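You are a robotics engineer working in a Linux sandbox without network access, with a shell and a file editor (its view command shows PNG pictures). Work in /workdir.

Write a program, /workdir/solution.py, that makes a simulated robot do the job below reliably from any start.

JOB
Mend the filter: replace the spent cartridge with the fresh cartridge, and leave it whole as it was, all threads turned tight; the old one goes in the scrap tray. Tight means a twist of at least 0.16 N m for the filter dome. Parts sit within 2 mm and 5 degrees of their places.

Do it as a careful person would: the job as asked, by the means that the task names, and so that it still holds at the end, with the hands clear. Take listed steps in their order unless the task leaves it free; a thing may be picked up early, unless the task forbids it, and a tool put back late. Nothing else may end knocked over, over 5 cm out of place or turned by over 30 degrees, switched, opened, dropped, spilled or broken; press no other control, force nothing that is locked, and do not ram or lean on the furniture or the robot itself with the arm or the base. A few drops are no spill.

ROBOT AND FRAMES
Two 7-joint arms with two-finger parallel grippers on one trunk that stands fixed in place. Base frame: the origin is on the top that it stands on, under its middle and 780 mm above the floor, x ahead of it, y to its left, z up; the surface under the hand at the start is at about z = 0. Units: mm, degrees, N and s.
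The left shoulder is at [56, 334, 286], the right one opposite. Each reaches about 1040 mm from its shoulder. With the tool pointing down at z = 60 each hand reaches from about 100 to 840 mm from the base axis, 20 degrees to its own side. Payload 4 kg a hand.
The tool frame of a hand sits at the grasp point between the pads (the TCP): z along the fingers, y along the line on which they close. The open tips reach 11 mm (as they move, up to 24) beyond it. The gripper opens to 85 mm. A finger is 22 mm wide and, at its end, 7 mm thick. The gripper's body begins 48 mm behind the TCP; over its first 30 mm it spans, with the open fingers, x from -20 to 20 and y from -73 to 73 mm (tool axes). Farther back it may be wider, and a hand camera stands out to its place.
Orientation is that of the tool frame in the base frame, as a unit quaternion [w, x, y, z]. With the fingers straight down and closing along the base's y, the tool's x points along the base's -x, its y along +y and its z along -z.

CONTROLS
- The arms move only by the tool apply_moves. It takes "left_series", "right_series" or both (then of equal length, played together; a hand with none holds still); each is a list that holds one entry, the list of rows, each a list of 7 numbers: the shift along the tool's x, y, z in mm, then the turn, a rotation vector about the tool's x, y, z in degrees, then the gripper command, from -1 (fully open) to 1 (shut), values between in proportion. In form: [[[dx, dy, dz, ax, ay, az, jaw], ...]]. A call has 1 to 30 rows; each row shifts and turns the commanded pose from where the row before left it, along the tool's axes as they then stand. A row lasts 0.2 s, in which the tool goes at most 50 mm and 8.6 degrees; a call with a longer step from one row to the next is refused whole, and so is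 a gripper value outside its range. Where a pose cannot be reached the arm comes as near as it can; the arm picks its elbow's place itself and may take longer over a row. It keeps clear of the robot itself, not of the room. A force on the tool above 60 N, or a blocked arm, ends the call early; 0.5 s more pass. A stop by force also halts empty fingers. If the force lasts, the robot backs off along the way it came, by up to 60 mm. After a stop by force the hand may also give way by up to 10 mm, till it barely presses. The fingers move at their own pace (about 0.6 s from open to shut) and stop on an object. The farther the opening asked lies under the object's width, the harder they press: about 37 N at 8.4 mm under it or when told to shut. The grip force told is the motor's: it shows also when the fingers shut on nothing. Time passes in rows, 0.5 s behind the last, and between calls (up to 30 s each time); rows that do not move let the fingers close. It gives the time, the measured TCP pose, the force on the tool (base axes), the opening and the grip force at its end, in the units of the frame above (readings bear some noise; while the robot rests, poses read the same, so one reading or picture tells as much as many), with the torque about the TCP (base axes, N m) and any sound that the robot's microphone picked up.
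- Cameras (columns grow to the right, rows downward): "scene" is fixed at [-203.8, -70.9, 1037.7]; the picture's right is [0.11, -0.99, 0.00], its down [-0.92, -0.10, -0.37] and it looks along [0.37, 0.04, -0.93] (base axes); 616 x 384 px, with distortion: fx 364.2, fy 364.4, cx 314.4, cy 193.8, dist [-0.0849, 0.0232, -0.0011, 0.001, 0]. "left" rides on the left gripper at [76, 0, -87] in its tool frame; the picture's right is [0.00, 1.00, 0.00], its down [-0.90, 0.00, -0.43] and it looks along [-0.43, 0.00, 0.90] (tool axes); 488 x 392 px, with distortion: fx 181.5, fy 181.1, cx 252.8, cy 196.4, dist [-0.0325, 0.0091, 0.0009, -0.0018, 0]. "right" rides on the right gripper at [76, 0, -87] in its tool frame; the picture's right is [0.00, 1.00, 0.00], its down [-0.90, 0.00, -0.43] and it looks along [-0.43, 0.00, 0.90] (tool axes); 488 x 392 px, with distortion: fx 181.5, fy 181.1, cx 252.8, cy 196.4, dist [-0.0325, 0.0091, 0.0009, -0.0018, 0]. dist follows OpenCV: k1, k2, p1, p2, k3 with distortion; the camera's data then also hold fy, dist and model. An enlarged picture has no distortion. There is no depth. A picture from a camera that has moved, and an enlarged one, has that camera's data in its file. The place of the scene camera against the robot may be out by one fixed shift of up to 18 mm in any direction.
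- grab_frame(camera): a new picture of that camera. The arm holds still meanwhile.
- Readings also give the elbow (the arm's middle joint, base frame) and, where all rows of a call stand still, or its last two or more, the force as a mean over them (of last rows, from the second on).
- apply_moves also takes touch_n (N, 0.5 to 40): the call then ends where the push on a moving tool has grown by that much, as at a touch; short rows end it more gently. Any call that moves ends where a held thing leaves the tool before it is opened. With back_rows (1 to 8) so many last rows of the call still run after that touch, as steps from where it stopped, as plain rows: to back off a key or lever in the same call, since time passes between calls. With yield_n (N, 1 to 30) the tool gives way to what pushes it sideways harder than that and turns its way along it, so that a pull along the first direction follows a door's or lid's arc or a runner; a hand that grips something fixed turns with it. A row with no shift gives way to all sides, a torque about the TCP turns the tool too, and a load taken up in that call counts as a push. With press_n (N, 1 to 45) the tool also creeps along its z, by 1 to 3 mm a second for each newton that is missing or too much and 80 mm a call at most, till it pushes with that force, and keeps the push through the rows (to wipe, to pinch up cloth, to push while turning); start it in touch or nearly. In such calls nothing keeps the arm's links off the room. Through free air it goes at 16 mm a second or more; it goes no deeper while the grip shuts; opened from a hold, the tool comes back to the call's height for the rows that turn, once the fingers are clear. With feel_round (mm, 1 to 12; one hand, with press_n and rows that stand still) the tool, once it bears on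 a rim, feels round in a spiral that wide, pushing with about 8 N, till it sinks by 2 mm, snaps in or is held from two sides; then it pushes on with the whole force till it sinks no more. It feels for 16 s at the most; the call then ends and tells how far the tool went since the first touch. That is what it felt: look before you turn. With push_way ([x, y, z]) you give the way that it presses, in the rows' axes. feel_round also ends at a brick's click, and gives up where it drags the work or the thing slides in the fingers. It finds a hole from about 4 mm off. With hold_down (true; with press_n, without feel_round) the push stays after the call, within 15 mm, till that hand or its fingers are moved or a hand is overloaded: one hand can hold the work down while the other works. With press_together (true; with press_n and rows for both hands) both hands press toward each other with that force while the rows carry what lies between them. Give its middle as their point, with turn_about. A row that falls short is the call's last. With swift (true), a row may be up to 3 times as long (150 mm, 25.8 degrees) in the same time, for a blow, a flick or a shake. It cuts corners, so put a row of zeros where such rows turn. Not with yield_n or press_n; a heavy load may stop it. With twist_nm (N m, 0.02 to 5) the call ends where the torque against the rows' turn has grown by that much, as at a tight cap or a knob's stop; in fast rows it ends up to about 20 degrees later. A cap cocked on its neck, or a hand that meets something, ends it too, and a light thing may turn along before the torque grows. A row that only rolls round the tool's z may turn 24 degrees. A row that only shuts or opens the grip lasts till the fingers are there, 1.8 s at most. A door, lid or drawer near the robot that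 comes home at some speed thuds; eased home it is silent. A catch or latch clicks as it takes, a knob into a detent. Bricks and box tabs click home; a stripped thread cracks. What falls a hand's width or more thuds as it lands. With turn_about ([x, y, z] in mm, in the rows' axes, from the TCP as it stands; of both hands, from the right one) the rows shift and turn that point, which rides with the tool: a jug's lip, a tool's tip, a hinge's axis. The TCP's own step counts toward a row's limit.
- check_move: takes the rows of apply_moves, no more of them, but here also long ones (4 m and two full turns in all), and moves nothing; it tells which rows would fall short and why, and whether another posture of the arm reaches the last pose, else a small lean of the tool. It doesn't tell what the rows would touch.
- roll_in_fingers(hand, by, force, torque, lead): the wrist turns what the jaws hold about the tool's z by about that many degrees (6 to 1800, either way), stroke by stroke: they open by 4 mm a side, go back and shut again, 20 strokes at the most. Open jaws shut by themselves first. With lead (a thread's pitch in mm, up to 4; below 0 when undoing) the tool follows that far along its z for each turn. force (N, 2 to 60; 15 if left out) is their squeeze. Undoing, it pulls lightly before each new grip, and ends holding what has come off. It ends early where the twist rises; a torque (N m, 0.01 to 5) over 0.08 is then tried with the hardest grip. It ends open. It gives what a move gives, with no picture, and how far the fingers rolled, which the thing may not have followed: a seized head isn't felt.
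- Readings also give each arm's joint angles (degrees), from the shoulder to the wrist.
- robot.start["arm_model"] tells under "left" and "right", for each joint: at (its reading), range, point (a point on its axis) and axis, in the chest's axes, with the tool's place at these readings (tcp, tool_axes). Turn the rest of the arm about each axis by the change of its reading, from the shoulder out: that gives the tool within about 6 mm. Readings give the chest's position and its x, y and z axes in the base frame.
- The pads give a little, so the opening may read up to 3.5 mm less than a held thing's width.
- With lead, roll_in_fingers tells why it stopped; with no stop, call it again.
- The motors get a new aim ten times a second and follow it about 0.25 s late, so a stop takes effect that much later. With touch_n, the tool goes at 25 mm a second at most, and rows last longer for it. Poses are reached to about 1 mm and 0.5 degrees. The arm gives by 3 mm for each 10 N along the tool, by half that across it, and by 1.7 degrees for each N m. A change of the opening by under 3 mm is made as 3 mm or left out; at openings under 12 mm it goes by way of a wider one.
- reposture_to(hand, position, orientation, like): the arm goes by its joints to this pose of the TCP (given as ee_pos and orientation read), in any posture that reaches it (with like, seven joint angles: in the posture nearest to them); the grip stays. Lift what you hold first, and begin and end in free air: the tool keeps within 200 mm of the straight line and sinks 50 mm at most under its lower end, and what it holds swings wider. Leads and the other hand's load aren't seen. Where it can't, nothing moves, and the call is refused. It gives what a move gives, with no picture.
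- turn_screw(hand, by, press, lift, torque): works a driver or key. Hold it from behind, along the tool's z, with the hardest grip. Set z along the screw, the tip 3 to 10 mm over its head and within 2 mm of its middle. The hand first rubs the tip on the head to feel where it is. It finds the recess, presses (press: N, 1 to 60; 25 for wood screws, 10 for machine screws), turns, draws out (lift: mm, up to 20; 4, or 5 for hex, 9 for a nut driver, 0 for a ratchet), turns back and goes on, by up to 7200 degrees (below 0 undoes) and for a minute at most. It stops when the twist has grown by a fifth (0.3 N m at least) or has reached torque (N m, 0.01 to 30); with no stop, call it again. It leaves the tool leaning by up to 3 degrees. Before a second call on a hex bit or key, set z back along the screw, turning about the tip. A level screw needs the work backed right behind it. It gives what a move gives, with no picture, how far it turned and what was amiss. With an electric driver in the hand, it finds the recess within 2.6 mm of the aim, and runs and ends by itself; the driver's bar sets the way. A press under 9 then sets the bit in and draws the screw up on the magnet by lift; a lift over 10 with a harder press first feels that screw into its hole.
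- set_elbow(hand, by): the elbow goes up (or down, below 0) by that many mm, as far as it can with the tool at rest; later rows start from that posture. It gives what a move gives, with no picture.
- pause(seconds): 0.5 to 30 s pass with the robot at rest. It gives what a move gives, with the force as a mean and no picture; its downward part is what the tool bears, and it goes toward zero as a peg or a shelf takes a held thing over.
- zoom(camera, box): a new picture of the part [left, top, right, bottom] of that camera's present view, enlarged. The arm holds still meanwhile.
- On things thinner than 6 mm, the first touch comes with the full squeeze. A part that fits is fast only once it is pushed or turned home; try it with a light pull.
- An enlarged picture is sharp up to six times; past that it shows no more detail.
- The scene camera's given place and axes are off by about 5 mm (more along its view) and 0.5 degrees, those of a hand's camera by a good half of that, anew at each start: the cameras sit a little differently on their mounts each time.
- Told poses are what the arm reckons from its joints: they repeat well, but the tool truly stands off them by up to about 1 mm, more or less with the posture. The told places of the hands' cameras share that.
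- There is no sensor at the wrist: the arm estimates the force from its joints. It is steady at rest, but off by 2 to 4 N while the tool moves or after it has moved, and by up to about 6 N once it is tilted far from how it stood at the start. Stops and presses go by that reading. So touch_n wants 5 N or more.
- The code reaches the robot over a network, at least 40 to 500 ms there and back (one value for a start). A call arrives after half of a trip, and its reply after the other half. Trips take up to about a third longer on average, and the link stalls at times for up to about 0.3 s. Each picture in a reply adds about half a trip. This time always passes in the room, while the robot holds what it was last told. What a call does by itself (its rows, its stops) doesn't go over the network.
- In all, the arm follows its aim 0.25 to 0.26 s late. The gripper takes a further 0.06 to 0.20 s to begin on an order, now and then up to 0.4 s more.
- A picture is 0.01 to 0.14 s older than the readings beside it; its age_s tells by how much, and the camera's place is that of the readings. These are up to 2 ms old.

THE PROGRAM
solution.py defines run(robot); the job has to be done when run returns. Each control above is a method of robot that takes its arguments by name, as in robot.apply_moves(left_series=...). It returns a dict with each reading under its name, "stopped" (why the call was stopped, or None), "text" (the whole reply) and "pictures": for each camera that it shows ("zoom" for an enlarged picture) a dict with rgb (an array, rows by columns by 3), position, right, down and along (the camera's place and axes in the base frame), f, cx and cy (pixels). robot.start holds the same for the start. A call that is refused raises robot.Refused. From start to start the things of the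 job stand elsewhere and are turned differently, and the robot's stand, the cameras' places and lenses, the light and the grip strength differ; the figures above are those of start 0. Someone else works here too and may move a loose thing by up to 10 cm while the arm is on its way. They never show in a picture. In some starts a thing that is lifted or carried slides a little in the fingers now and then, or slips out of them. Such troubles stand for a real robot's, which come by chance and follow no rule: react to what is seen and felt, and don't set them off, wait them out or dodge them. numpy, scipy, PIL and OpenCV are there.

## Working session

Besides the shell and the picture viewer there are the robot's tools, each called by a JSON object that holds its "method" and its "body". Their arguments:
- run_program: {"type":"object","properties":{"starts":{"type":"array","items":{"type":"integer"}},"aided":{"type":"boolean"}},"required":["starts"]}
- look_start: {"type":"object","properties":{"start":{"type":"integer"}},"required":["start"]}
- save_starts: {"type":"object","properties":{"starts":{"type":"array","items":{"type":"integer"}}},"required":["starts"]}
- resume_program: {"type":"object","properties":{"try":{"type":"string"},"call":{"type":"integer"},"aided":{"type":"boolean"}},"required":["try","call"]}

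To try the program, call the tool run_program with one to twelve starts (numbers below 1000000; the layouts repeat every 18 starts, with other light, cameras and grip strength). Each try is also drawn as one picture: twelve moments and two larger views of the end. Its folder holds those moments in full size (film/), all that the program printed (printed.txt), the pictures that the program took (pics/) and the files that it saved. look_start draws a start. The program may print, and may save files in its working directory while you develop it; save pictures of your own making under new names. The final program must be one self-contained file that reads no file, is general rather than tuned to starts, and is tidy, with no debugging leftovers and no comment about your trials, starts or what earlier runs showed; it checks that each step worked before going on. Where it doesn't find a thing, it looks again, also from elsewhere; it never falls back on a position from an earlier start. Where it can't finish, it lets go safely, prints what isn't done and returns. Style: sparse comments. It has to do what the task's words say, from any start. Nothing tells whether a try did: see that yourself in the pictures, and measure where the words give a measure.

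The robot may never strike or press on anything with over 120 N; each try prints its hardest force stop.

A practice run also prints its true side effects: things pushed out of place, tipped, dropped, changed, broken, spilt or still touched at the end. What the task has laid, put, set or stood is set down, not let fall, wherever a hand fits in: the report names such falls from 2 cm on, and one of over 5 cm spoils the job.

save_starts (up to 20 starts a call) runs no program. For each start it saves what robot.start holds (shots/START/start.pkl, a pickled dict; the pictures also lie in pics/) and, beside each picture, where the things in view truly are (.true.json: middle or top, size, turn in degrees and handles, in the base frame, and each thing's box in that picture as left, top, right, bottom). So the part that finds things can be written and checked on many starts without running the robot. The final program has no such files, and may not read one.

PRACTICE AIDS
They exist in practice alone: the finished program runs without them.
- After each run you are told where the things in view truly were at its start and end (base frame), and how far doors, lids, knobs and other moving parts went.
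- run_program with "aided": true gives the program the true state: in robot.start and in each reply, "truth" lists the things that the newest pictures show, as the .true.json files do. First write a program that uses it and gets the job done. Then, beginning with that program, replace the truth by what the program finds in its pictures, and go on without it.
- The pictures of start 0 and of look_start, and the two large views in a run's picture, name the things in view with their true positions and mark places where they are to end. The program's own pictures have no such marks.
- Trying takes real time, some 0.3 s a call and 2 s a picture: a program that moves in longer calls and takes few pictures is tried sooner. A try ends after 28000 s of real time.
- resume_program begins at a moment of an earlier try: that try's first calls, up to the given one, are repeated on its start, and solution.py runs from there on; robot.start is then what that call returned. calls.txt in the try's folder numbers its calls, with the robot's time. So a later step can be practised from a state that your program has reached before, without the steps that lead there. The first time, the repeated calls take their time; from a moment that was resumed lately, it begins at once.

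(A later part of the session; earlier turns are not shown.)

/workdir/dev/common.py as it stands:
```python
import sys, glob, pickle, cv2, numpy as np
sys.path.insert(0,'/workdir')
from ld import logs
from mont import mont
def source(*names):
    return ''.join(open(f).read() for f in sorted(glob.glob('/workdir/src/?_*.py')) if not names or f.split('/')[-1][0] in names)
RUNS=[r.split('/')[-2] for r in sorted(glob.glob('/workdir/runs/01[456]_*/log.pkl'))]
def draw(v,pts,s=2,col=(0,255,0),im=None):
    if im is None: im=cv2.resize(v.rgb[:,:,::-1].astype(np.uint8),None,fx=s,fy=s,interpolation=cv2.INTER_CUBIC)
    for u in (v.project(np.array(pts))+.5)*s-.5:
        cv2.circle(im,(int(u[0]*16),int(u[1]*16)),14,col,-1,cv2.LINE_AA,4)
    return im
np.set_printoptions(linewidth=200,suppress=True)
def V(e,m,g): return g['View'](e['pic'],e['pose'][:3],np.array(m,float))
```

```bash
cd /workdir && cat src/d_arm.py
```

```text
# ---- the arms ----

def axes(pose):
    return Rotation.from_euler('xyz', pose[..., 3:], degrees=True).as_matrix() * [1, -1, -1]


def plumb(point, z, heading):
    return np.array([point[0], point[1], z, 0, 0, heading], float)


def shifted(pose, shift, heading=0.):
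    return pose + np.r_[shift, 0, 0, heading]


def backed(pose, z):
    """The pose drawn back along the fingers until the TCP is at least at height z."""
    along = axes(pose)[:, 2]
    return shifted(pose, along * max(z - pose[2], 0) / min(along[2], -.6))


class Load:
    """A held part: its foot and axis in the tool's frame, and the tilt at which it is to be let go."""

    def __init__(self, part, width, foot, axis, pose):
        self.part, self.width, self.last_tilt = part, width, 0.
        self.fix(foot, axis, pose)

    def fix(self, foot, axis, pose):
        self.foot, self.axis = (foot - pose[:3]) @ axes(pose), axis @ axes(pose)
        self.slant = np.degrees(np.arctan2(self.axis[0], -self.axis[2]))

    @property
    def last_pitch(self):
        return wrap(self.last_tilt - self.slant)

    def at(self, pose):
        return pose[:3] + axes(pose) @ self.foot, axes(pose) @ self.axis

    def bottom(self, pose):
        foot, axis = self.at(pose)
        return foot[2] - self.part.lift(axis)

    def resting(self, site, heading):
        """The pose that has the part resting with its middle over the site."""
        pose = np.array([0, 0, 0, 0, self.last_pitch, heading])
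        foot, axis = self.at(pose)
        middle = foot + axis * self.part.height / 2
        return shifted(pose, site - np.r_[middle[:2], self.bottom(pose)])

    def balls(self):
        part, across = self.part, np.cross(self.axis, [0, 1, 0])
        ring = level(np.arange(0, 360, 45.))[:, :2] @ [across, [0, 1, 0]]
        return np.array([[*(self.foot + h * self.axis + (part.radius - 4) * out), 5]
                         for h in np.linspace(5, part.height - 5, 4) for out in ring])


class Arm:
    """One arm. aim is the pose that it was last told."""

    def __init__(self, robot, side):
        self.robot, self.side, self.reply = robot, side, robot.start
        self.sign = 1 if side == 'left' else -1
        self.shoulder = np.array([56., 334. * self.sign, 286.])
        self.aim, self.opening, self.load = self.pose, 85., None
        self.lens = robot.start['pictures'][side]
        told = np.array([self.lens[k] for k in ('right', 'down', 'along')], float).T
        self.lens_axes = axes(self.aim).T @ told
        self.told_mount = np.r_[(self.lens['position'] - self.aim[:3]) @ told, 0, 0, 0]
        self.mount, self.calibrated = self.told_mount, False

    def __getitem__(self, name):
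        return np.array(self.reply[f'{self.side}_{name}'], float)

    @property
    def pose(self):
        tool = Rotation.from_quat(np.roll(self['orientation'], -1)).as_matrix()
        roll, pitch, heading = Rotation.from_matrix(tool * [1, -1, -1]).as_euler('xyz', degrees=True)
        near = self.facing(self['ee_pos']) - self.sign * self['joint angles'][6]
        return np.r_[self['ee_pos'], roll, pitch, near + wrap(heading - near)]

    def facing(self, point):
        return bearing(point - self.shoulder)

    def headings(self, point):
        return self.facing(point) + np.arange(-150, 151, 10.)

    def suits(self, poses):
        """A rough test of reach, by the wrist's distance and the bend that it needs."""
        along = axes(poses)[:, :, 2]
        wrist = poses[:, :3] - 310 * along - self.shoulder
        span, out = np.linalg.norm(wrist, axis=-1), unit(wrist * [1, 1, 0])
        drop = np.arccos(np.clip((span ** 2 + 314 ** 2 - 420 ** 2) / (628 * span), -1, 1)) - np.arcsin(wrist[:, 2] / span)
        bend = np.arctan2(-along[:, 2], (along * out).sum(-1)) - drop
        return (span > 255) & (span < 700) & (bend > .15) & (bend < 1.95)

    def ask(self, control, **arguments):
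        try:
            return getattr(self.robot, control)(**arguments)
        except self.robot.Refused as refusal:
            raise Trouble(f'{control} was refused: {refusal}') from None

    def do(self, control, **arguments):
        self.reply, load = self.ask(control, **arguments), self.load
        if load and ('left the tool' in (self.reply['stopped'] or '') or self['finger_gap'] < load.width - 6):
            self.aim, self.load = self.pose, None
            load.part.foot = load.at(self.aim)[0]
            raise Trouble(f'the {load.part.name} slipped out of the fingers')
        return self.reply['stopped']

    def series(self, poses):
        """Rows in steps of 0.1, with each remainder carried on to the next."""
        rows, p, R = [], self.aim[:3], axes(self.aim)
        for pose in poses:
            shift = np.round(R.T @ (pose[:3] - p), 1)
            twist = np.round(Rotation.from_matrix(R.T @ axes(pose)).as_rotvec(degrees=True), 1)
            p, R = p + R @ shift, R @ turn(twist)
            rows.append([float(v) for v in (*shift, *twist, 1 - self.opening / 42.5)])
        return {self.side + '_series': [rows]}

    def reaches(self, poses):
        path = []
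        for a, b in zip([self.aim] + poses, poses):
            path += list(np.linspace(a, b, int(np.abs(b - a)[3:].max() // 60) + 2)[1:])
        try:
            return 'fall short' not in self.ask('check_move', **self.series(path))['text']
        except Trouble:
            return False

    def play(self, poses, **options):
        for k in range(0, len(poses), 30):
            before, after = self.aim, poses[k:k + 30][-1]
            stopped = self.do('apply_moves', **self.series(poses[k:k + 30]), **options)
            if 'out of reach' in self.reply['text']:
                self.aim = self.pose
                if np.abs(after - self.aim).max() > 3:
                    raise OutOfReach(f'the {self.side} arm fell short of its goal')
            elif stopped and 'lies on the row' in stopped:
                way = after[:3] - before[:3]
                self.aim = before + (after - before) * ((self.pose[:3] - before[:3]) @ way) / max(way @ way, 1e-9)
            else:
                self.aim = self.pose if stopped else after.copy()
            if stopped:
                return stopped
        return None

    def line(self, goal, step, swing=8.):
        d = goal - self.aim
        n = max(np.linalg.norm(d[:3]) / step, (np.hypot(d[3], d[4]) + abs(d[5])) / swing)
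        weights = np.ones(1) if n <= 1 else np.r_[.5, np.ones(int(np.ceil(n)) - 1), .5]
        return [self.aim + d * s for s in np.cumsum(weights) / weights.sum()]

    def go(self, goal, step=20.):
        """A move through free air."""
        stopped = self.play(self.line(goal, step))
        miss = self.pose - self.aim
        if stopped or np.linalg.norm(miss[:3]) > 8 or np.abs(miss[3:]).max() > 4:
            raise Trouble(stopped or f'the {self.side} arm is held back')
        self.aim = self.aim + .25 * miss

    def settle(self, goal):
        """A move that is trimmed until the reading agrees with the goal."""
        self.go(goal, 8)
        for _ in range(3):
            self.do('pause', seconds=.5)
            miss = (goal - self.pose) * [1, 1, 1, .5, .5, .5]
            if np.linalg.norm(miss[:2]) < .35 and abs(miss[2]) < .8:
                break
            self.play([self.aim + .85 * np.clip(miss, -2, 2)])
        self.aim = goal.copy()

    def feel(self, goal, force, step):
        """Move toward the goal, and tell whether something was met."""
        return self.play(self.line(goal, step), touch_n=force) is not None

    def grip(self, opening):
        self.opening = opening
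        self.play([self.aim])
        return float(self['finger_gap'])

    def swing(self, point, joints):
        self.go(shifted(self.aim, UP * max(point[2] - self.aim[2], 0)), 35)
        stopped = self.do('reposture_to', hand=self.side, position=list(point), orientation=[0, 1, 0, 0], like=list(joints))
        self.aim = self.pose
        if stopped:
            raise Trouble(stopped)

    def finger_row(self, view):
        """The row of the picture below which the fingers are in the way."""
        return view.project(view.tcp + 25 * axes(self.aim)[:, 2])[1] - 5

    def look(self, point=None, radius=0.):
        """A picture of the hand's camera, enlarged around a point if one is given."""
        self.do('pause', seconds=.5)
        pose, lens = self.pose, self.lens
        if point is None:
            return View(self.ask('grab_frame', camera=self.side)['pictures'][self.side], pose[:3], self.mount)
        x, y, depth = (point - pose[:3]) @ axes(pose) @ self.lens_axes - self.mount[:3]
        size, scale = np.array(np.shape(lens['rgb'])[1::-1]), lens['f'] / max(depth, 1.)
        half = size * np.clip(radius * scale / size[1], 1 / 12, 1 / 2)
        middle = np.clip([lens['cx'] + scale * x, lens['cy'] + scale * y], half, size - half)
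        box = [int(v) for v in (*(middle - half), *(middle + half))]
        return View(self.ask('zoom', camera=self.side, box=box)['pictures']['zoom'], pose[:3], self.mount)
```

```bash
cd /workdir && cat src/e_bench.py
```

```text
# ---- room to move ----

SEAT, TRAY, ASIDE, CLEAR = 'seat', 'tray', 'aside', 'clear'  # aside stands a part up, clear lays it as it lay
SLACK = 16  # the fingers open this much wider than what they take

# upright cylinders (x, y, radius, bottom, top): the counter and the robot's own trunk
FIXTURES = ([(0, 0, 5000, -100, 0), (0, 0, 50, 0, 95), (20, 0, 35, 95, 118), (54, 12, 17, 95, 118), (54, -12, 17, 95, 118),
             (60, 330, 55, 0, 600), (60, -330, 55, 0, 600), (56, 334, 75, 190, 400), (56, -334, 75, 190, 400)]
            + [(14 - .238 * z, 0, 34, z - 20, z + 20) for z in range(135, 700, 40)])


def hand_balls(opening):
    """The hand as balls (x, y, z, radius) in the tool's frame."""
    balls = [(80, 0, -100, 28), (45, 0, -115, 28), (0, 0, -85, 38), (0, 0, -130, 42),
             (0, 0, -185, 50), (0, 0, -245, 50), (0, 0, -310, 60)]
    for side in (-1, 1):
        balls += [(0, side * (opening / 2 + 1), 14, 9), (0, side * (opening / 2 + 4), -10, 11),
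                  (0, side * (opening / 2 + 12), -36, 15), (0, side * (36 + .2 * opening), -62, 22)]
    return np.array(balls, float)


def clearances(poses, balls, posts):
    """For each pose and ball, the gap to the nearest post, and the ball's place."""
    centres = poses[:, None, :3] + balls[:, :3] @ axes(poses).transpose(0, 2, 1)
    beside = np.linalg.norm(centres[..., None, :2] - posts[:, :2], axis=-1) - posts[:, 2]
    beyond = np.maximum(centres[..., 2:] - posts[:, 4], posts[:, 3] - centres[..., 2:])
    gaps = np.hypot(beside.clip(0), beyond.clip(0)) + np.maximum(beside, beyond).clip(max=0)
    return gaps.min(-1) - balls[:, 3], centres


def cheapest(options):
    return sorted((option for option in options if option[0] < np.inf), key=lambda option: option[0])


class Bench:
    """What is known to stand where, and the ways for a hand among it. stack is what sits on the base."""

    def __init__(self):
        self.parts = self.dome, self.screen, self.spent, self.fresh = make_parts()
        self.base, self.tray, self.counter = Base(self.dome), Tray(), Counter()
        self.stack = [self.spent, self.screen, self.dome]

    def posts(self, without=None):
        posts, base = [], self.base
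        if base.centre is not None:
            posts += [(*(base.centre + s * level(base.yaw))[:2], r, 0, base.PLATE)
                      for s, r in ((-72, 12), (-40, 36), (0, 32), (40, 36), (72, 12))]
            posts.append((*base.centre[:2], 22, 0, base.NECK))
        if self.tray.known:
            posts += [(*point, 4, 0, self.tray.RIM) for point in self.tray.rim()]
        for part in self.parts:
            for h in np.linspace(0, part.height, 4) if part.known and part is not without else ():
                x, y, z = part.foot + h * part.axis
                posts.append((x, y, part.radius, 0, z + part.radius * np.hypot(*part.axis[:2])))
        return np.array(posts + FIXTURES, float)

    def raised(self, pose, load):
        """The pose lifted until its load is clear of all that it stands in."""
        foot, axis = load.at(pose)
        posts = self.posts(load.part)[:-len(FIXTURES)]
        under = np.linalg.norm(posts[:, :2] - (foot + axis * load.part.height / 2)[:2], axis=-1) < posts[:, 2] + load.part.radius
        return shifted(pose, UP * max(posts[under, 4].max(initial=self.tray.RIM) + 16 - load.bottom(pose), 0))

    def routes(self, arm, start, goal, load):
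        """Ways up, over and down that clear everything, the lowest and straightest first."""
        balls = np.vstack([hand_balls(load.width), load.balls()]) if load else hand_balls(85)
        posts = self.posts(load and load.part)
        need = np.minimum(clearances(np.array([start, goal]), balls, posts)[0].min(0) - 2, 12)
        ways = product(range(0, 220, 20), (0, 50, 100, 170), (False, True), (.5, 0, 1))
        for rise, detour, sloped, turned in sorted(ways, key=lambda way: way[0] + .6 * way[1]):
            a, b = (np.r_[end[:2], rise + (end[2] if sloped else max(start[2], goal[2])), end[3:]] for end in (start, goal))
            middle = a + (b - a) * np.repeat([.5, turned], 3) + [detour, 0, 0, 0, 0, 0]
            path = np.vstack([np.linspace(a, middle, 20), np.linspace(middle, b, 20)])
            if (clearances(path, balls, posts)[0] > need).all() and arm.suits(path[5:-5]).all():
                yield [a, middle, b, goal] if detour or turned != .5 else [a, b, goal]

    def costs(self, arm, poses, opening, part):
        """How awkward each pose is: crowded, over clutter, leaning, facing the trunk or near the wrist's end."""
        balls = hand_balls(opening)
        gaps, centres = clearances(poses, balls, self.posts(part))
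        low = (1 - (centres[..., 2] - balls[:, 3]) / 260).clip(0)
        cost = ((20 - gaps).clip(0) ** 2 / 4 + (.1 + .4 * (balls[:, 3] > 25) * low ** 2) * low * (balls[:, 3] + 10 - self.counter.room(centres)).clip(0)).sum(-1)
        cost += poses[:, 4] ** 2 / 40 - 3 * (level(poses[:, 5]) * unit(poses[:, :3] * [1, 1, 0])).sum(-1)
        cost += 2 * ((poses[:, 5] - arm.facing(poses[:, :3].mean(0))) / 150) ** 4
        return np.where((gaps.min(-1) > -3) & arm.suits(poses), cost, np.inf)

    def stroke(self, arm):
        """The headings between which this arm can turn the dome, or None."""
        headings = arm.headings(self.base.centre)
        z = self.base.SEAL + self.dome.hold + self.dome.reach
        costs = self.costs(arm, np.array([plumb(self.base.centre, z, h) for h in headings]), 60, self.dome)
        for n in (18, 9):
            cost, k = min((costs[k:k + n].sum() + costs[k + n] / 100, k) for k in range(len(costs) - n))
            if cost < np.inf:
                return headings[k], headings[k + n]
        return None

    def grasps(self, arm, part, goal):
        """Ways to take hold of the part: (cost, pose, load)."""
        angle, facing = part.rest_tilt(part.axis), arm.facing(part.foot)
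        hold, reach, width, slant = part.hold, part.reach, part.width, 180 if angle else 31
        if part is self.screen:  # it is taken by its knob, or by its rim when the knob is underneath
            hold, reach, width, slant = (8, 9, 2 * part.radius, 180) if angle > 90 else (hold, reach, width, 16)
        headings = facing + wrap(bearing(part.axis) - facing + np.array([0, 180])) if angle % 180 else arm.headings(part.foot)
        options = []
        for heading, pitch in product(headings, range(-60, 61, 15)):
            pose = np.r_[part.foot + hold * part.axis, 0, pitch, heading]
            along = axes(pose)[:, 2]
            pose = backed(shifted(pose, -reach * along), part.floor + 2 - 24 * along[2] + 11 * np.hypot(*along[:2]))
            load = Load(part, width, part.foot, part.axis, pose)
            load.last_tilt = load.slant + pitch if goal in (TRAY, CLEAR) else np.sign(load.slant) * part.tilts.get(angle, 0)
            if abs(load.last_pitch) < 65 and abs(load.slant) <= slant:
                options.append((pose, load))
        costs = self.costs(arm, np.array([pose for pose, _ in options]), width + SLACK, part)
        return cheapest((cost, *option) for cost, option in zip(costs, options))

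    def sites(self, load, goal):
        """Where the load can be set down: (cost, point)."""
        part = load.part
        if goal == SEAT:
            return [(0, self.base.at(self.base.SEATS[len(self.stack)]))]
        if goal == TRAY:
            cells = lattice(self.tray.centre + UP * self.tray.FLOOR, 22, 11).reshape(-1, 3)
            return [(apart(cell, self.tray.centre) / 5, cell) for cell in cells if self.tray.holds(cell, 30)]
        centre, room = self.base.centre, part.radius + (18 if abs(load.last_tilt) > 8 else 8)
        cells = lattice(centre, 200, 10).reshape(-1, 3)
        distance = np.linalg.norm(cells - centre, axis=-1)
        free = (distance > part.radius + 55) & (cells[:, 0] > 50) & (self.counter.room(cells) > room)
        ways = np.linspace(centre + unit(cells - centre) * np.minimum(distance, 85)[:, None], cells, 30)
        cost = distance + 100 * (self.counter.room(ways).min(0) == 0) + 40 * (self.counter.room(cells, lately=True) < room)
        for other in self.parts:
            if other.known and other is not part and other not in self.stack:
                gap = np.linalg.norm((cells - other.middle)[:, :2], axis=-1) - part.radius - other.radius
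                free &= gap > 40 + other.height / 2 * np.hypot(*other.axis[:2])
                cost += (80 - gap).clip(0)
        return cheapest(zip(cost[free] / 2, cells[free]))[:25]

    def placings(self, arm, load, goal):
        """Ways to set the load down: (cost, site, pose)."""
        options = []
        for cost, site in self.sites(load, goal):
            poses = np.array([load.resting(site, heading) for heading in arm.headings(site)])
            cost += self.costs(arm, poses, load.width + SLACK, load.part)
            if abs(load.last_tilt) > 8:
                gaps, centres = clearances(poses, load.balls(), self.posts(load.part)[:-len(FIXTURES)])
                cost += (8 - gaps.min(-1)).clip(0) ** 2
                if goal != TRAY:  # it has to be taken again, by a hand that leans over its top
                    again = np.c_[poses[:, :4], np.full(len(poses), 45 * np.sign(load.last_tilt)), poses[:, 5]]
                    cost += self.costs(arm, again, load.width + SLACK, load.part).clip(max=300)
                    cost += 5 * (12 - self.counter.room(centres).min(-1)).clip(0)
            options += zip(cost, [site] * len(poses), poses)
        return cheapest(options)

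    def plans(self, arm, part, goal):
        """Ways to bring the part to its goal: (cost, grasp, load, pose at the goal)."""
        plans, placings = [], {}
        for cost, grasp, load in self.grasps(arm, part, goal):
            kind = round(load.last_pitch), round(load.last_tilt)
            if kind not in placings:
                placings[kind] = self.placings(arm, load, goal)
            plans += [(cost + more, grasp, load, rest) for more, _, rest in placings[kind][:1]]
        return cheapest(plans)

    def shoves(self, arm, part):
        """Ways to slide the part toward free room with the shut fingers: (cost, first pose, last pose)."""
        options, posts, headings = [], self.posts(part)[:-len(FIXTURES)], arm.headings(part.foot)[::3]
        for way in level(np.arange(0, 360, 20.)):
            behind = part.extent(part.axis, -way) + (part.middle - part.foot) @ way + 14
            first, last = (np.array([plumb(part.middle + s * way, part.floor + 28, h) for h in headings])
                           for s in (-behind, 54 - behind))
            path = np.array([plumb(part.middle + s * way, part.floor + 12, 0) for s in range(0, 41, 10)])
            gaps = clearances(path, np.array([[0, 0, 0, 10.]]), posts)[0][:, 0]
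            room = self.counter.room(path)
            if gaps.min() > min(gaps[0] - 2, part.radius) and room.min() > min(room[0] - 4, part.radius):
                costs = self.costs(arm, first, 0, part) + self.costs(arm, last, 0, part)
                options += zip(costs / 4 - 3 * min(room[-1], 50), first, last)
        return cheapest(options)

    def hover(self, grasp, part):
        """Where the hand waits before a grasp, with the part in its view."""
        return backed(grasp, part.foot[2] + part.extent(part.axis, UP) + 55)

    def in_tray(self, part):
        return part.known and self.tray.holds(part.middle, 10) and part.floor < self.tray.RIM / 2
```

```bash
cd /workdir && cat src/f_job.py
```

```text
# ---- the job ----

LOOKOUTS = [(130, 0, 300, 0), (130, -110, 270, 50), (130, 110, 270, -50), (170, -60, 250, -70), (170, 60, 250, 70),
            (320, 0, 320, 0), (320, -220, 320, 0), (320, 220, 320, 0), (500, 0, 320, 0)]


class Job(Bench):
    def __init__(self, robot):
        super().__init__()
        self.arms, self.arm = (Arm(robot, 'right'), Arm(robot, 'left')), None
        self.threaded, self.tight = True, False
        self.home = self.closed_top = self.pivot = self.grip_height = None

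    # getting about

    def try_travel(self, goal, *onward):
        """Go to the goal if there is a way there, and from there through the onward poses."""
        arm = self.arm
        for route in islice(self.routes(arm, arm.aim, goal, arm.load), 8):
            if arm.reaches(route + list(onward)):
                for pose in route:
                    if np.abs(pose - arm.aim).max() > 1:
                        arm.go(pose, 20 if arm.load else 35)
                return True
        return False

    def travel(self, goal):
        if not self.try_travel(goal):
            raise Trouble(f'the {self.arm.side} hand has no free way')

    def use(self, arm):
        """Bring one arm in over the work, with the other parked out of its way."""
        if arm is not self.arm:
            if self.arm:
                self.travel(plumb(LOOKOUTS[0], *LOOKOUTS[0][2:]))
            other = self.arms[arm is self.arms[0]]
            other.swing((450, 470 * other.sign, 380), (-20, 14, 0, 74, 0, 92, 20))
            self.arm = None
            arm.swing((150, 0, 380), (70, 5, 0, 88, 0, 87, -74))
            self.arm = arm
        if not arm.calibrated and self.base.known and self.stroke(arm):
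            self.calibrate()

    def each_arm(self):
        return sorted(self.arms, key=lambda arm: arm is not self.arm)

    # looking

    def overview(self):
        view = self.arm.look()
        self.counter.add(view, self.arm.finger_row(view))
        return view

    def overviews(self):
        """Views of the counter, from one place after another."""
        for arm in self.each_arm():
            self.use(arm)
            for x, y, z, heading in LOOKOUTS:
                if self.try_travel(plumb((x, y), z, heading)):
                    yield self.overview()

    def calibrate(self):
        """Find how the camera sits on the hand, from views all round the base."""
        arm, base, views = self.arm, self.base, []
        low, high = self.stroke(arm)
        for z, heading in ((290, low), (185, low), (185, (low + high) / 2), (185, high), (290, high)):
            self.travel(plumb(base.centre, z, heading))
            views.append(arm.look(base.at(base.PLATE), 85))
        if not base.fit(views, base.centre, 15, arm.told_mount):
            raise Trouble('the filter base is not where it was seen')
        arm.mount, arm.calibrated = views[0].mount, True
        self.restack()

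    def find_base(self):
        base, self.home = self.base, None
        for view in self.overviews():
            tried = []
            for _, centre, _ in base.guesses(view, view.tcp * [1, 1, 0], 300, 2.5):
                if len(tried) < 3 and all(apart(centre, other) > 30 for other in tried):
                    tried.append(centre)
                    if base.fit([self.arm.look(centre + UP * base.PLATE, 85)], centre, 8):
                        self.restack()
                        self.tray.find(view, base)
                        return
        raise Trouble('the filter base is not to be seen')

    def check_base(self):
        """Measure the base anew, and tell how far it has moved and turned."""
        base = self.base
        centre, yaw = base.centre, base.yaw
        if not base.fit([self.arm.look(base.at(base.PLATE), 80)], centre, 6):
            raise Trouble('the filter base is not where it was seen')
        self.restack()
        return apart(base.centre, centre), base.yaw - yaw

    def restack(self):
        for part, z in zip(self.stack, self.base.SEATS):
            part.place(self.base.at(self.base.SEAL if part is self.dome and self.threaded else z))

    def find_tray(self):
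        if not any(self.tray.find(view, self.base) for view in self.overviews()):
            raise Trouble('the scrap tray is not to be seen')

    def floors(self, point):
        """The heights at which something may rest near a point."""
        if self.tray.holds(point, 0):
            return (self.tray.FLOOR,)
        return (0., self.base.PLATE, self.base.NECK)[:2 + (apart(point, self.base.centre) < 45)]

    def sight(self, part, foot, axis, seated=False, any_way=False):
        """A close look for the part near a place: the margin, and the foot and axis that fit best."""
        middle = foot + axis * part.height / 2
        view = self.arm.look(middle, .45 * part.height + 22)
        above = self.base.NECK + 1 if seated and part is not self.dome else -np.inf
        angles = (0, *part.tilts) if any_way else (part.rest_tilt(axis),)
        bearings = bearing(axis) + (np.arange(0, 360, 10.) if any_way else np.arange(-16, 17, 4.))
        fits = [(0., foot, axis)]
        for floor, angle in product((foot[2],) if seated else self.floors(middle), angles):
            for _, guess, way in part.guesses(view, middle, 9, 1.2, leaning(angle, bearings), lambda _: (floor,))[:1]:
                for end in (0, 1) if part.bore and not seated else (0,):
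                    start = guess + end * part.height * way, (1 - 2 * end) * way
                    score, found, fitted = part.refine(view, *start, (10, .5, .3), above)
                    fitted, = leaning(part.rest_tilt(fitted), [bearing(fitted)])
                    fits.append((score - .03 * (fitted @ axis < 0), np.r_[found[:2], floor + part.lift(fitted)], fitted))
        score, foot, axis = max(fits, key=lambda fit: fit[0])
        return part.margin(score, axis), foot, axis

    def sits(self, part, seat):
        """Whether the part is seen standing on a seat of the filter."""
        margin, foot, _ = self.sight(part, seat, UP, seated=True)
        if margin > 0 and apart(foot, seat) < 3.5:
            part.place(foot)
            return True
        return False

    def search(self, part):
        """Find a part that is standing or lying somewhere on the counter."""
        lying = [axis for angle in part.tilts for axis in leaning(angle, np.arange(0, 360, 15.))]
        best = 0., None, None
        for k, view in enumerate(self.overviews()):
            centre, lowest = np.r_[view.tcp[:2], part.radius], self.arm.finger_row(view)
            for ways in ([UP], lying):
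                guesses = part.guesses(view, centre, 300, 2.5, ways, self.floors, lowest)
                for foot, axis in islice(self.distinct(part, view, guesses), 3):
                    margin, foot, axis = self.sight(part, foot, axis, any_way=True)
                    margin -= .1 * sum(apart(foot + axis * part.height / 2, place) < 12 for place in part.missed_at)
                    best = max(best, (margin, foot, axis), key=lambda fit: fit[0])
                if best[0] > .14:
                    return part.place(*best[1:])
            if best[0] > .04 * max(3 - k, 0):
                return part.place(*best[1:])
        raise Trouble(f'the {part.name} is not to be seen')

    def distinct(self, part, view, guesses):
        """The guesses that are worth a closer look, and are neither another part nor an earlier guess."""
        taken = []
        for score, foot, axis in guesses:
            if score < max(.45 * part.match, .7 * guesses[0][0] - .2):
                return
            ray = foot + axis * part.height / 2 - view.eye
            behind = view.eye - ray * view.eye[2] / ray[2]
            if all(apart(behind, other) > 12 for other in taken) and not any(
                    other.known and other.hides(behind[None], view.eye, other.foot, other.axis, 2)[0] for other in self.parts):
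                taken.append(behind)
                yield foot, axis

    def look_in_hand(self):
        """Correct the load's place in the fingers, where it has slid."""
        arm, load, part = self.arm, self.arm.load, self.arm.load.part
        foot, axis = load.at(arm.pose)
        view = arm.look(foot + axis * part.height / 2, .3 * part.height + 24)
        above = self.base.NECK + 1 if part is not self.dome and apart(foot, self.base.centre) < 10 else -np.inf
        foot, axis = load.at(arm.pose)
        fits = [part.refine(view, foot + slide * axis, axis, (1.5, 4, 2), above) for slide in (0, -6, 6)]
        score, found, way = max(fits, key=lambda fit: fit[0])
        if score > .6 * part.match:
            shift = found + way * part.hold - foot - axis * part.hold
            across = shift - (shift @ axis) * axis
            way = way if way @ axis < np.cos(np.radians(3)) else axis
            held = foot + axis * part.hold + shift - across * (np.linalg.norm(across) < 2)
            load.fix(held - way * part.hold, way, arm.pose)

    def over_filter(self):
        """Put a hand that can turn the dome above the filter, and give the headings of its stroke."""
        arm = next((arm for arm in self.each_arm() if self.stroke(arm)), None)
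        if arm is None:
            raise Trouble('neither hand has room to turn the dome')
        self.use(arm)
        low, high = self.stroke(arm)
        self.travel(plumb(self.base.centre, 195, np.clip(arm.aim[5], low + 40, high - 40)))
        self.check_base()
        return low, high

    def take_stock(self):
        """See what the filter holds after a mishap."""
        self.over_filter()
        self.arm.grip(85)
        while self.stack and not self.threaded and not self.sits(self.stack[-1], self.stack[-1].foot):
            self.stack.pop().known = False
        for part in ((self.spent, self.fresh), (self.screen,), (self.dome,), ())[len(self.stack)]:
            if not part.known and self.sits(part, self.base.at(self.base.SEATS[len(self.stack)])):
                self.stack.append(part)
                break

    # carrying

    def plan(self, part, goal):
        """Choose an arm and a grasp. What can't go straight to its goal is first brought to a better place."""
        angle = part.rest_tilt(part.axis)
        goals = [goal] * (goal == TRAY or goal == SEAT and angle < 40) + [ASIDE] + [CLEAR] * (angle > 0)
        for goal in goals:
            offers = [(arm, self.plans(arm, part, goal)) for arm in self.arms]
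            for _, arm, plans in cheapest((plans[0][0] + 8 * (arm is not self.arm), arm, plans) for arm, plans in offers if plans):
                self.use(arm)
                for _, grasp, load, rest in plans[:15]:
                    lifted = self.raised(grasp, load)
                    there = next(self.routes(arm, arm.aim, self.hover(grasp, part), None), None)
                    on = next(self.routes(arm, lifted, self.raised(rest, load), load), None)
                    if there and on and arm.reaches(there + [grasp, lifted] + on + [rest]):
                        return goal, grasp, load
        if part not in self.stack:
            self.shove(part)
        raise Trouble(f'neither hand could take the {part.name} where it was')

    def shove(self, part):
        offers = cheapest((cost, arm, *poses) for arm in self.arms for cost, *poses in self.shoves(arm, part)[:3])
        for _, arm, first, last in offers:
            self.use(arm)
            if self.try_travel(self.hover(first, part), first, last):
                part.known = False
                arm.grip(0)
                if not arm.feel(first, 7, 5):
                    arm.feel(last, 8, 5)
                return arm.go(backed(arm.aim, 195))
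        part.lose()

    def approach(self, part, goal):
        """Bring the open hand over the part, as it is seen from there."""
        for _ in range(3):
            chosen, grasp, load = self.plan(part, goal)
            self.arm.opening = load.width + SLACK
            self.travel(self.hover(grasp, part))
            if part in self.stack:
                self.check_base()
            foot, axis = load.at(grasp)
            margin, found, way = self.sight(part, foot, axis, part in self.stack)
            if margin < 0:
                break
            part.place(found, way)
            if np.linalg.norm(found - foot) < 8:
                grasp[5] += wrap(bearing(way) - bearing(axis)) if part.rest_tilt(way) % 180 else 0
                return chosen, shifted(grasp, found - load.at(grasp)[0]), load
        if part not in self.stack:
            part.lose()
        raise Trouble(f'the {part.name} is not where it was seen')

    def take(self, part, goal):
        goal, grasp, load = self.approach(part, goal)
        arm, seated = self.arm, part in self.stack
        arm.settle(self.hover(grasp, part))
        met = arm.feel(grasp, 10, 5)
        if not met:
            arm.settle(grasp)
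        if met or abs(arm.grip(0) - load.width) > 5:
            part.known = seated
            raise Trouble(f'the fingers missed the {part.name}')
        if seated:
            self.stack.pop()
            self.check_base()
        arm.load, part.known = load, False
        arm.go(shifted(arm.aim, 7 * UP), 3)
        if part is self.dome and seated and self.check_base()[0] > 2:
            arm.go(grasp, 3)
            arm.load, self.threaded = None, True
            self.stack.append(part)
            raise Trouble('the dome still holds on to the base')
        return goal

    def lower(self, site, heading, goal):
        """Set the load down by touch; at a seat, feel round for the way in."""
        arm, load = self.arm, self.arm.load
        nudges = [0 * UP] * 2
        if goal == SEAT:
            nudges += [r * level(heading + a + 20 * r) for r in (1.5, 3) for a in (0., 180., 60., 240., 120., 300.)]
        for nudge in nudges:
            rest = load.resting(site + nudge, heading)
            arm.settle(np.r_[rest[:2], max(arm.aim[2], rest[2] + 22), rest[3:]])
            if arm.aim[2] > rest[2] + 35 and not arm.feel(shifted(rest, 22 * UP), 8, 5):
                arm.settle(arm.aim)
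            met = arm.feel(shifted(rest, -10 * UP), 6, 2.5)
            self.look_in_hand()
            if met and load.bottom(arm.pose) - site[2] < 3 + load.part.height / 30:
                return
            arm.go(shifted(arm.aim, 6 * UP), 6)
        if goal in (ASIDE, CLEAR):
            self.counter.block(site)
        raise Trouble(f'the {load.part.name} did not go down to its place')

    def let_go(self):
        arm, load = self.arm, self.arm.load
        arm.load = None
        arm.grip(min(max(arm.opening, arm['finger_gap'] + SLACK * (arm.opening == 0)), 85))
        if load:
            load.part.place(*load.at(arm.pose))
        with suppress(OutOfReach):
            arm.go(self.hover(arm.aim, load.part) if load else backed(arm.aim, 195), 12)

    def put(self, goal):
        arm, load, part = self.arm, self.arm.load, self.arm.load.part
        arm.go(self.raised(arm.aim, load), 10)
        if goal in (ASIDE, CLEAR):
            self.overview()
        for _, site, rest in self.placings(arm, load, goal)[:20]:
            if self.try_travel(self.raised(rest, load), rest, backed(rest, rest[2] + 90)):
                break
        else:
            raise Trouble(f'there is no place for the {part.name}')
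        if goal == SEAT:
            self.check_base()
            site = self.base.at(site[2])
        if goal == TRAY:
            view = arm.look(site, 70)
            around = site + 32 * level(rest[5] + np.arange(-70, 71, 10.))
            if view.read(red(view), view.project(around)).mean() < .4:
                self.tray.known = False
                raise Trouble('the scrap tray is not where it was seen')
        self.look_in_hand()
        self.lower(site, rest[5], goal)
        self.let_go()
        if goal == SEAT:
            self.check_base()
            if self.sits(part, self.base.at(site[2])):
                return self.stack.append(part)
        else:
            margin, foot, axis = self.sight(part, part.foot, part.axis)
            if margin > 0:
                return part.place(foot, axis)
        part.known = False
        raise Trouble(f'the {part.name} is not standing where it was put')

    # the thread

    def feel_top(self):
        """The height at which the shut fingers touch the top of the dome."""
        arm = self.arm
        above = plumb(self.base.centre, 178, arm.aim[5])
        arm.grip(0)
        arm.go(above)
        for _ in range(3):
            met = arm.feel(shifted(above, -24 * UP), 7, 2)
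            z = arm.pose[2]
            if not met or z < above[2] - 8:
                break
        arm.go(shifted(above, 17 * UP))
        if not met:
            raise Trouble('the dome is not felt on the base')
        return z

    def grip_dome(self, foot, heading):
        """Take a new grip on the dome, whose foot is at the given height."""
        arm, dome = self.arm, self.dome
        pose = plumb(self.pivot, foot + dome.hold + dome.reach, heading)
        if arm.aim[2] > pose[2] + 30:
            arm.grip(dome.width + SLACK)
            self.travel(np.r_[pose[:2], 195, pose[3:]])
            if arm.feel(pose, 10, 5):
                raise Trouble('the fingers missed the dome')
        else:
            arm.play([plumb(self.pivot, self.grip_height, arm.aim[5])])
            arm.grip(dome.width + 11)
            arm.go(pose)
        arm.settle(pose)
        self.grip_height = pose[2]
        if abs(arm.grip(0) - dome.width) > 5:
            raise Trouble('the fingers missed the dome')

    def twist(self, by, push, **options):
        """Turn the dome while pressing it down by push (mm), so that the loose base stays put.

        Gives how far the hand turned, how far the base did, and whether the twist ended the turn.
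        """
        arm, start, lead = self.arm, self.arm.aim[5], self.base.PITCH / 360
        slack = -np.sign(by) if options else 0
        arm.play([plumb(self.pivot, self.grip_height - push, start + slack)] * 2)
        goal = plumb(self.pivot, self.grip_height - push + by * lead, start + by)
        stopped = arm.play(arm.line(goal, 5, 4 if push > 2 else 8), **options)
        if stopped and not options:
            raise Trouble(stopped)
        self.grip_height += (arm.aim[5] - start) * lead
        return arm.aim[5] - start, self.check_base()[1], stopped

    def realign(self):
        """If the base has turned along, take the weight off it and bring it back by the tight dome."""
        for _ in range(3):
            centre, yaw = self.home
            if abs(yaw - self.base.yaw) < 3.5 and apart(centre, self.base.centre) < 2:
                return
            self.pivot = self.pivot + centre - self.base.centre
            self.twist(yaw - self.base.yaw, -2.5)

    def unscrew(self):
        low, high = self.over_filter()
        arm, base = self.arm, self.base
        self.home, self.pivot, self.tight = self.home or (base.centre, base.yaw), base.centre, False
        self.closed_top = self.closed_top or self.feel_top()
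        rise, turned, push = base.SEATS[2] - base.SEAL, 0., 4.
        self.grip_dome(base.SEAL, low)
        while turned < 360 * rise / base.PITCH + 175:
            if arm.aim[5] > high - 5:
                self.grip_dome(base.SEAL + min(turned * base.PITCH / 360, rise), low)
            went, followed, _ = self.twist(min(10 + 2 * turned, 90, high - arm.aim[5]), push)
            if followed > 3:
                self.realign()
                push += 3
                if push > 10:
                    raise Trouble('the dome will not come loose')
            else:
                turned += went
                push = 1.5 if turned > 90 else push
        self.threaded = False
        self.restack()
        self.let_go()

    def screw_on(self):
        """The dome is tight when the base, pressed onto the counter, begins to turn with it."""
        low, high = self.over_filter()
        arm, base = self.arm, self.base
        self.home, self.pivot, self.threaded = self.home or (base.centre, base.yaw), base.centre, True
        turned, probes = 0., 0
        self.grip_dome(base.SEATS[2], high)
        while turned < 1440:
            if arm.aim[5] < low + 5:
                self.grip_dome(max(base.SEATS[2] - turned * base.PITCH / 360, base.SEAL), high)
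            if probes:
                went, followed, _ = self.twist(-3.5, 4.5)
                probes -= 1
                if followed < -1.1:
                    break
            else:
                went, followed, stopped = self.twist(max(-30, low - arm.aim[5]), 4, twist_nm=.2)
                probes = 6 if stopped or followed < -1.1 else 0
            turned -= min(went, -1)
        self.realign()
        self.let_go()
        self.tight = turned < 1440 and self.feel_top() < self.closed_top + 2.5
        if not self.tight:
            self.unscrew()
            self.put(self.take(self.dome, ASIDE))
            raise Trouble('the dome did not run down its thread')

    # the order of work

    def step(self):
        """Do what comes next. True once all is done and seen to be so."""
        order = [self.fresh, self.screen, self.dome]
        lost = [part for part in self.parts if not part.known]
        if not self.base.known:
            self.find_base()
            self.take_stock()
        elif not self.tray.known:
            self.find_tray()
        elif lost:
            self.search(lost[0])
        elif self.stack != order[:len(self.stack)]:
            top = self.stack[-1]
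            if self.threaded:
                self.unscrew()
            self.put(self.take(top, TRAY if top is self.spent else ASIDE))
        elif not self.in_tray(self.spent):
            self.put(self.take(self.spent, TRAY))
        elif self.stack != order:
            self.put(self.take(order[len(self.stack)], SEAT))
        elif not self.tight:
            self.screw_on()
        else:
            self.find_tray()
            margin, foot, axis = self.sight(self.spent, self.spent.foot, self.spent.axis)
            self.spent.foot, self.spent.axis, self.spent.known = foot, axis, margin > -.1
            return self.in_tray(self.spent)
        return False

    def recover(self):
        if self.arm and self.arm.load:
            self.put(ASIDE)
        elif self.arm:
            self.let_go()
        if self.base.known:
            self.take_stock()

    def give_up(self):
        try:
            if self.arm and self.arm.load:
                self.arm.feel(shifted(self.arm.aim, -UP * (self.arm.load.bottom(self.arm.aim) + 10)), 6, 2.5)
            if self.arm:
                self.let_go()
        except Trouble as trouble:
            print(trouble)
        left = [(self.in_tray(self.spent), 'the spent cartridge is not in the tray'),
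                (self.fresh in self.stack, 'the fresh cartridge is not in the filter'),
                (self.fresh in self.stack and self.screen in self.stack, 'the brass screen is not on the fresh cartridge'),
                (self.tight, 'the dome is not screwed back on')]
        print('Not done:', '; '.join(text for done, text in left if not done) or 'the last check')


def run(robot):
    job, troubles, pending = Job(robot), 0, False
    for _ in range(60):
        try:
            if pending:
                job.recover()
                pending = False
            if job.step():
                print('Done: the fresh cartridge is in, the dome is tight, and the spent cartridge is in the tray.')
                return
        except Trouble as trouble:
            print(f'Setback: {trouble}')
            troubles, pending = troubles + 1, True
            if troubles > 15:
                break
    job.give_up()
```

```bash
cd /workdir && ls runs | tail -20; cat dev/hooks.py dev/drop.py dev/scen.py dev/edit.py dev/t14.py
```

```text
024_start25
024_start3
024_start30
024_start32
024_start4
024_start9
025_start12
025_start14
025_start16
025_start17
025_start6
025_start7
026_start12
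026_start13
026_start14
026_start16
026_start17
026_start5
026_start6
026_start7


# ======== development hooks ========
import pickle, traceback, time as _time
_OUT=open('log.txt','w'); LOG=[]; T={}; _J=[None]; _depth=[0]
np.set_printoptions(suppress=True,linewidth=200)
def _now():
    j=_J[0]; return max(a.reply.get('time_s',0) for a in j.arms) if j else 0
def note(*a): _OUT.write(f'{_now():5.0f} '+'  '*_depth[0]+' '.join(str(x) for x in a)+'\n'); _OUT.flush()
def _f(x):
    if isinstance(x,Part): return x.name.split()[0]
    if isinstance(x,Arm): return x.side
    if isinstance(x,Load): return f'load(slant {x.slant:.0f} foot {np.round(x.foot,1)})'
    if isinstance(x,(View,)): return 'view'
    if isinstance(x,np.ndarray): return str(np.round(x,2 if np.abs(x).max(initial=0)<=1 else 1).tolist())
    if isinstance(x,(float,np.floating)): return f'{x:.2f}'
    if isinstance(x,(tuple,list)): return '('+', '.join(_f(v) for v in x[:6])+')'
    return str(x)[:60]
def _wrap(cls,name,enter=False,extra=None):
    fn=getattr(cls,name)
    def w(self,*a,**k):
        if enter: note('>',name,*map(_f,a))
        _depth[0]+=1
        try: r=fn(self,*a,**k)
        finally: _depth[0]-=1
        if not enter or r is not None: note('<' if enter else '-',name,*([] if enter else map(_f,a)),'=',_f(r),extra(self,*a) if extra else '')
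        return r
    setattr(cls,name,w)
_NAME={'dome':'filter dome','brass screen':'brass screen','spent cartridge':'spent cartridge','fresh cartridge':'fresh cartridge'}
def _true(part):
    t=T.get(_NAME[part.name]); return f"TRUE mid {t['centre']} tilt {t.get('tilt')} foot_z {t['centre'][2]-part.height/2}" if t else ''
for n in ('use','calibrate','find_base','find_tray','search','take_stock','take','put','lower','unscrew','screw_on','recover','realign','let_go','plan','feel_top','shove'):
    if n!='use': _wrap(Job,n,True)
_wrap(Job,'sight',extra=lambda s,p,*a:_true(p))
_wrap(Job,'check_base',extra=lambda s:f"{s.base.score:.2f} {_f(s.base.centre)} {s.base.yaw:.1f} "+(f"TRUE yaw {T['filter base']['yaw']}" if 'filter base' in T else ''))
_wrap(Job,'look_in_hand',extra=lambda s:f'{_f(s.arm.load)} foot {_f(s.arm.load.at(s.arm.pose)[0])} '+_true(s.arm.load.part))
_wrap(Job,'twist',extra=lambda s,*a:f"z {s.arm.pose[2]:.1f} h {s.arm.pose[5]:.0f} F {s.arm['contact_force'][2]} T {s.arm['wrist_torque'][2]}")
_wrap(Job,'try_travel',extra=lambda s,*a:f"j {s.arm['joint angles'].astype(int).tolist()}")
_wrap(Job,'stroke') if False else None
_wrap(Arm,'swing',extra=lambda s,*a:f"j {s['joint angles'].astype(int).tolist()} {_f(s.pose)}")
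_wrap(Arm,'feel',extra=lambda s,*a:f"{_f(s.pose)} F {s['contact_force'].tolist()}")
_wrap(Base,'fit',extra=lambda s,v,*a:f'{getattr(s,"score",0):.2f} mount {_f(v[0].mount)}') if False else None
_ask=Arm.ask
def _ask2(self,control,**k):
    r=_ask(self,control,**k)
    for t in r.get('truth',[]) or []: T[t['name']]=t
    if control=='check_move' and 'fall short' in r['text']: note('check_move:',r['text'][:200].replace('\n',' '))
    if 'out of reach' in r.get('text',''): note('OUT OF REACH',[l for l in r['text'].split('\n') if 'out of reach' in l])
    if r.get('sound') or 'heard' in r.get('text',''): note('heard',[l for l in r['text'].split('\n') if 'heard' in l])
    if r.get('stopped') and not ('touch_n' in k or 'twist_nm' in k): note('stopped:',r['stopped'][:150])
    return r
Arm.ask=_ask2
_look=Arm.look
def _look2(self,*a,**k):
    v=_look(self,*a,**k); p=dict(v.picture); p['rgb']=cv2.imencode('.png',np.asarray(p['rgb'],np.uint8))[1]
    LOG.append(dict(tag='/'.join(f.name for f in traceback.extract_stack()[:-1] if hasattr(Job,f.name)),side=self.side,pic=p,pose=self.pose,mount=self.mount,truth=dict(T),time=_now(),args=a,
                    load=self.load and (self.load.part.name,*self.load.at(self.pose))))
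    return v
Arm.look=_look2
_cal=Job.calibrate
def _cal2(self):
    _cal(self); note('mount',self.arm.side,_f(self.arm.mount-self.arm.told_mount),f'{self.base.score:.2f}',_f(self.base.centre),f'{self.base.yaw:.1f}')
Job.calibrate=_cal2
_init=Job.__init__
def _init2(self,robot): _init(self,robot); _J[0]=self
Job.__init__=_init2
_print=print
def print(*a): note('PRINT',*a); _print(f'{_now():.0f}',*[str(x)[:110] for x in a])
_run=run
def epilogue(job): pass
def run(robot):
    try:
        _run(robot); epilogue(_J[0])
    except Exception: note(traceback.format_exc()); _print(traceback.format_exc()[-900:])
    pickle.dump(LOG,open('log.pkl','wb'))

# ---- deliberate drops, by layout ----
_FR=[(44,-76),(192,-173),(0,-254),(30,-85),(167,-206),(176,-174),(181,148),(168,-108),(120,-260),(28,-241),(5,-205),(23,-240),(177,-117),(172,-173),(197,-129),(-4,-247),(167,-115),(187,-33)]
_SC=SCEN
_state={'n':{}}
_tt=Job.try_travel
def _tt2(self,goal,*on):
    arm=self.arm
    if 'layout' not in _state and self.fresh.known:
        c=T['fresh cartridge']['centre']; _state['layout']=int(np.argmin([apart(c,f) for f in _FR]))
    if arm.load:
        name=arm.load.part.name.split()[0]; n=_state['n'][name]=_state['n'].get(name,0)+1
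        for sname,sn,frac,lean in _SC.get(_state['layout'],()):
            if (sname,sn)==(name,n):
                route=next(self.routes(arm,arm.aim,goal,arm.load)); arm.go(route[0])
                end=route[0]+(route[-2]-route[0])*frac+np.r_[0,0,0,0,lean,0] if frac else route[0]+np.r_[0,0,0,0,lean,0]
                poses=arm.line(end,20); load=arm.load; arm.load=None
                if frac and frac<1:
                    arm.play(poses[:-1]) if len(poses)>1 else None
                    arm.opening=min(load.width+30,85); arm.play(arm.line(end+np.r_[unit(end[:3]-route[0][:3])*45,0,0,0],15))
                else:
                    arm.play(poses); arm.grip(min(load.width+30,85))
                arm.opening=85
                load.part.foot=load.at(arm.aim)[0]; note('DROPPED',name,_f(load.part.foot))
                raise Trouble(f'the {load.part.name} slipped out of the fingers (on purpose)')
    return _tt(self,goal,*on)
Job.try_travel=_tt2

SCEN={6:[('spent',1,.35,20)],7:[('fresh',1,.3,20)],12:[('brass',1,.3,0)],14:[('brass',1,.0,15)],16:[('dome',1,.7,10)],17:[('fresh',1,.9,0)],13:[('fresh',1,.5,-25)],5:[('dome',2,.15,-20)]}
def sub(f,*pairs):
    s=open('/workdir/'+f).read()
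    for a,b in pairs:
        assert s.count(a)>=1,(f,a)
        s=s.replace(a,b)
    open('/workdir/'+f,'w').write(s)
from common import *
import time
exec(source()); G=globals()
class R: start=pickle.load(open('/workdir/shots/0/start.pkl','rb'))
FR=[(44,-76),(192,-173),(0,-254),(30,-85),(167,-206),(176,-174),(181,148),(168,-108),(120,-260),(28,-241),(5,-205),(23,-240),(177,-117),(172,-173),(197,-129),(-4,-247),(167,-115),(187,-33)]
M=pickle.load(open('mounts.pkl','rb'))
e=logs('016_start19')[0]; v=V(e,M['016_start19'],G)
for k,F in enumerate(FR):
    j=Job(R); j.base.centre=np.array([117.,-5,0]); j.base.yaw=90; j.base.known=True; j.restack(); j.tray.find(v,j.base); j.counter.add(v,v.tcp-25*UP)
    j.fresh.place(np.array([*F,0.])); r,l=j.arms; t0=time.time()
    if k==0: print(j.tray.centre,j.tray.half,j.stroke(r),j.stroke(l))
    s=f'{k} {F}'
    j.threaded=False; j.restack()
    for part,goal in ((j.dome,ASIDE),(j.screen,ASIDE),(j.spent,TRAY),(j.fresh,SEAT),(j.screen,SEAT),(j.dome,SEAT)):
        o=cheapest((ps[0][0]+8*(a is l),a,ps[0][1:]) for a in (r,l) for ps in [j.plans(a,part,goal)] if ps)
        if not o: s+=' NONE'; break
        c,arm,p=o[0]; s+=str([(a.side[0],int(c)) for c,a,_ in o]) if part is j.fresh else ''
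        if arm is l: r,l=l,r
        g,load,rest=p
        if part in j.stack: j.stack.pop()
        way=next(j.routes(arm,j.raised(g,load),j.raised(rest,load),load),None)
        if part is j.fresh or (part is j.spent and k<2): s+=f' | {part.name[:2]} {arm.side[0]} {g[4]:.0f}/{g[5]:.0f}>{rest[5]:.0f}'+(f' {rest[:2].round()}' if goal!=SEAT else '')+(f' z{way[0][2]:.0f}'+'d'*(len(way)-3) if way else ' NOWAY')
        if part is j.fresh:
            w=next(j.routes(arm,plumb((117,-5),290,0),j.hover(g,part),None),None); s+=f' {[int(p[2]) for p in w] if w else None}'
        if part is j.fresh and not way:
            s+=str([(int(c),int(g[4]),int(g[5]),int(r[5]),next(j.routes(arm,j.raised(g,ld),j.raised(r,ld),ld),None) is not None) for c,g,ld,r in j.plans(arm,part,goal)[:10]])
        part.place(*load.at(rest))
        if goal==SEAT: j.stack.append(part)
    print(s,f'{time.time()-t0:.1f}s')
```

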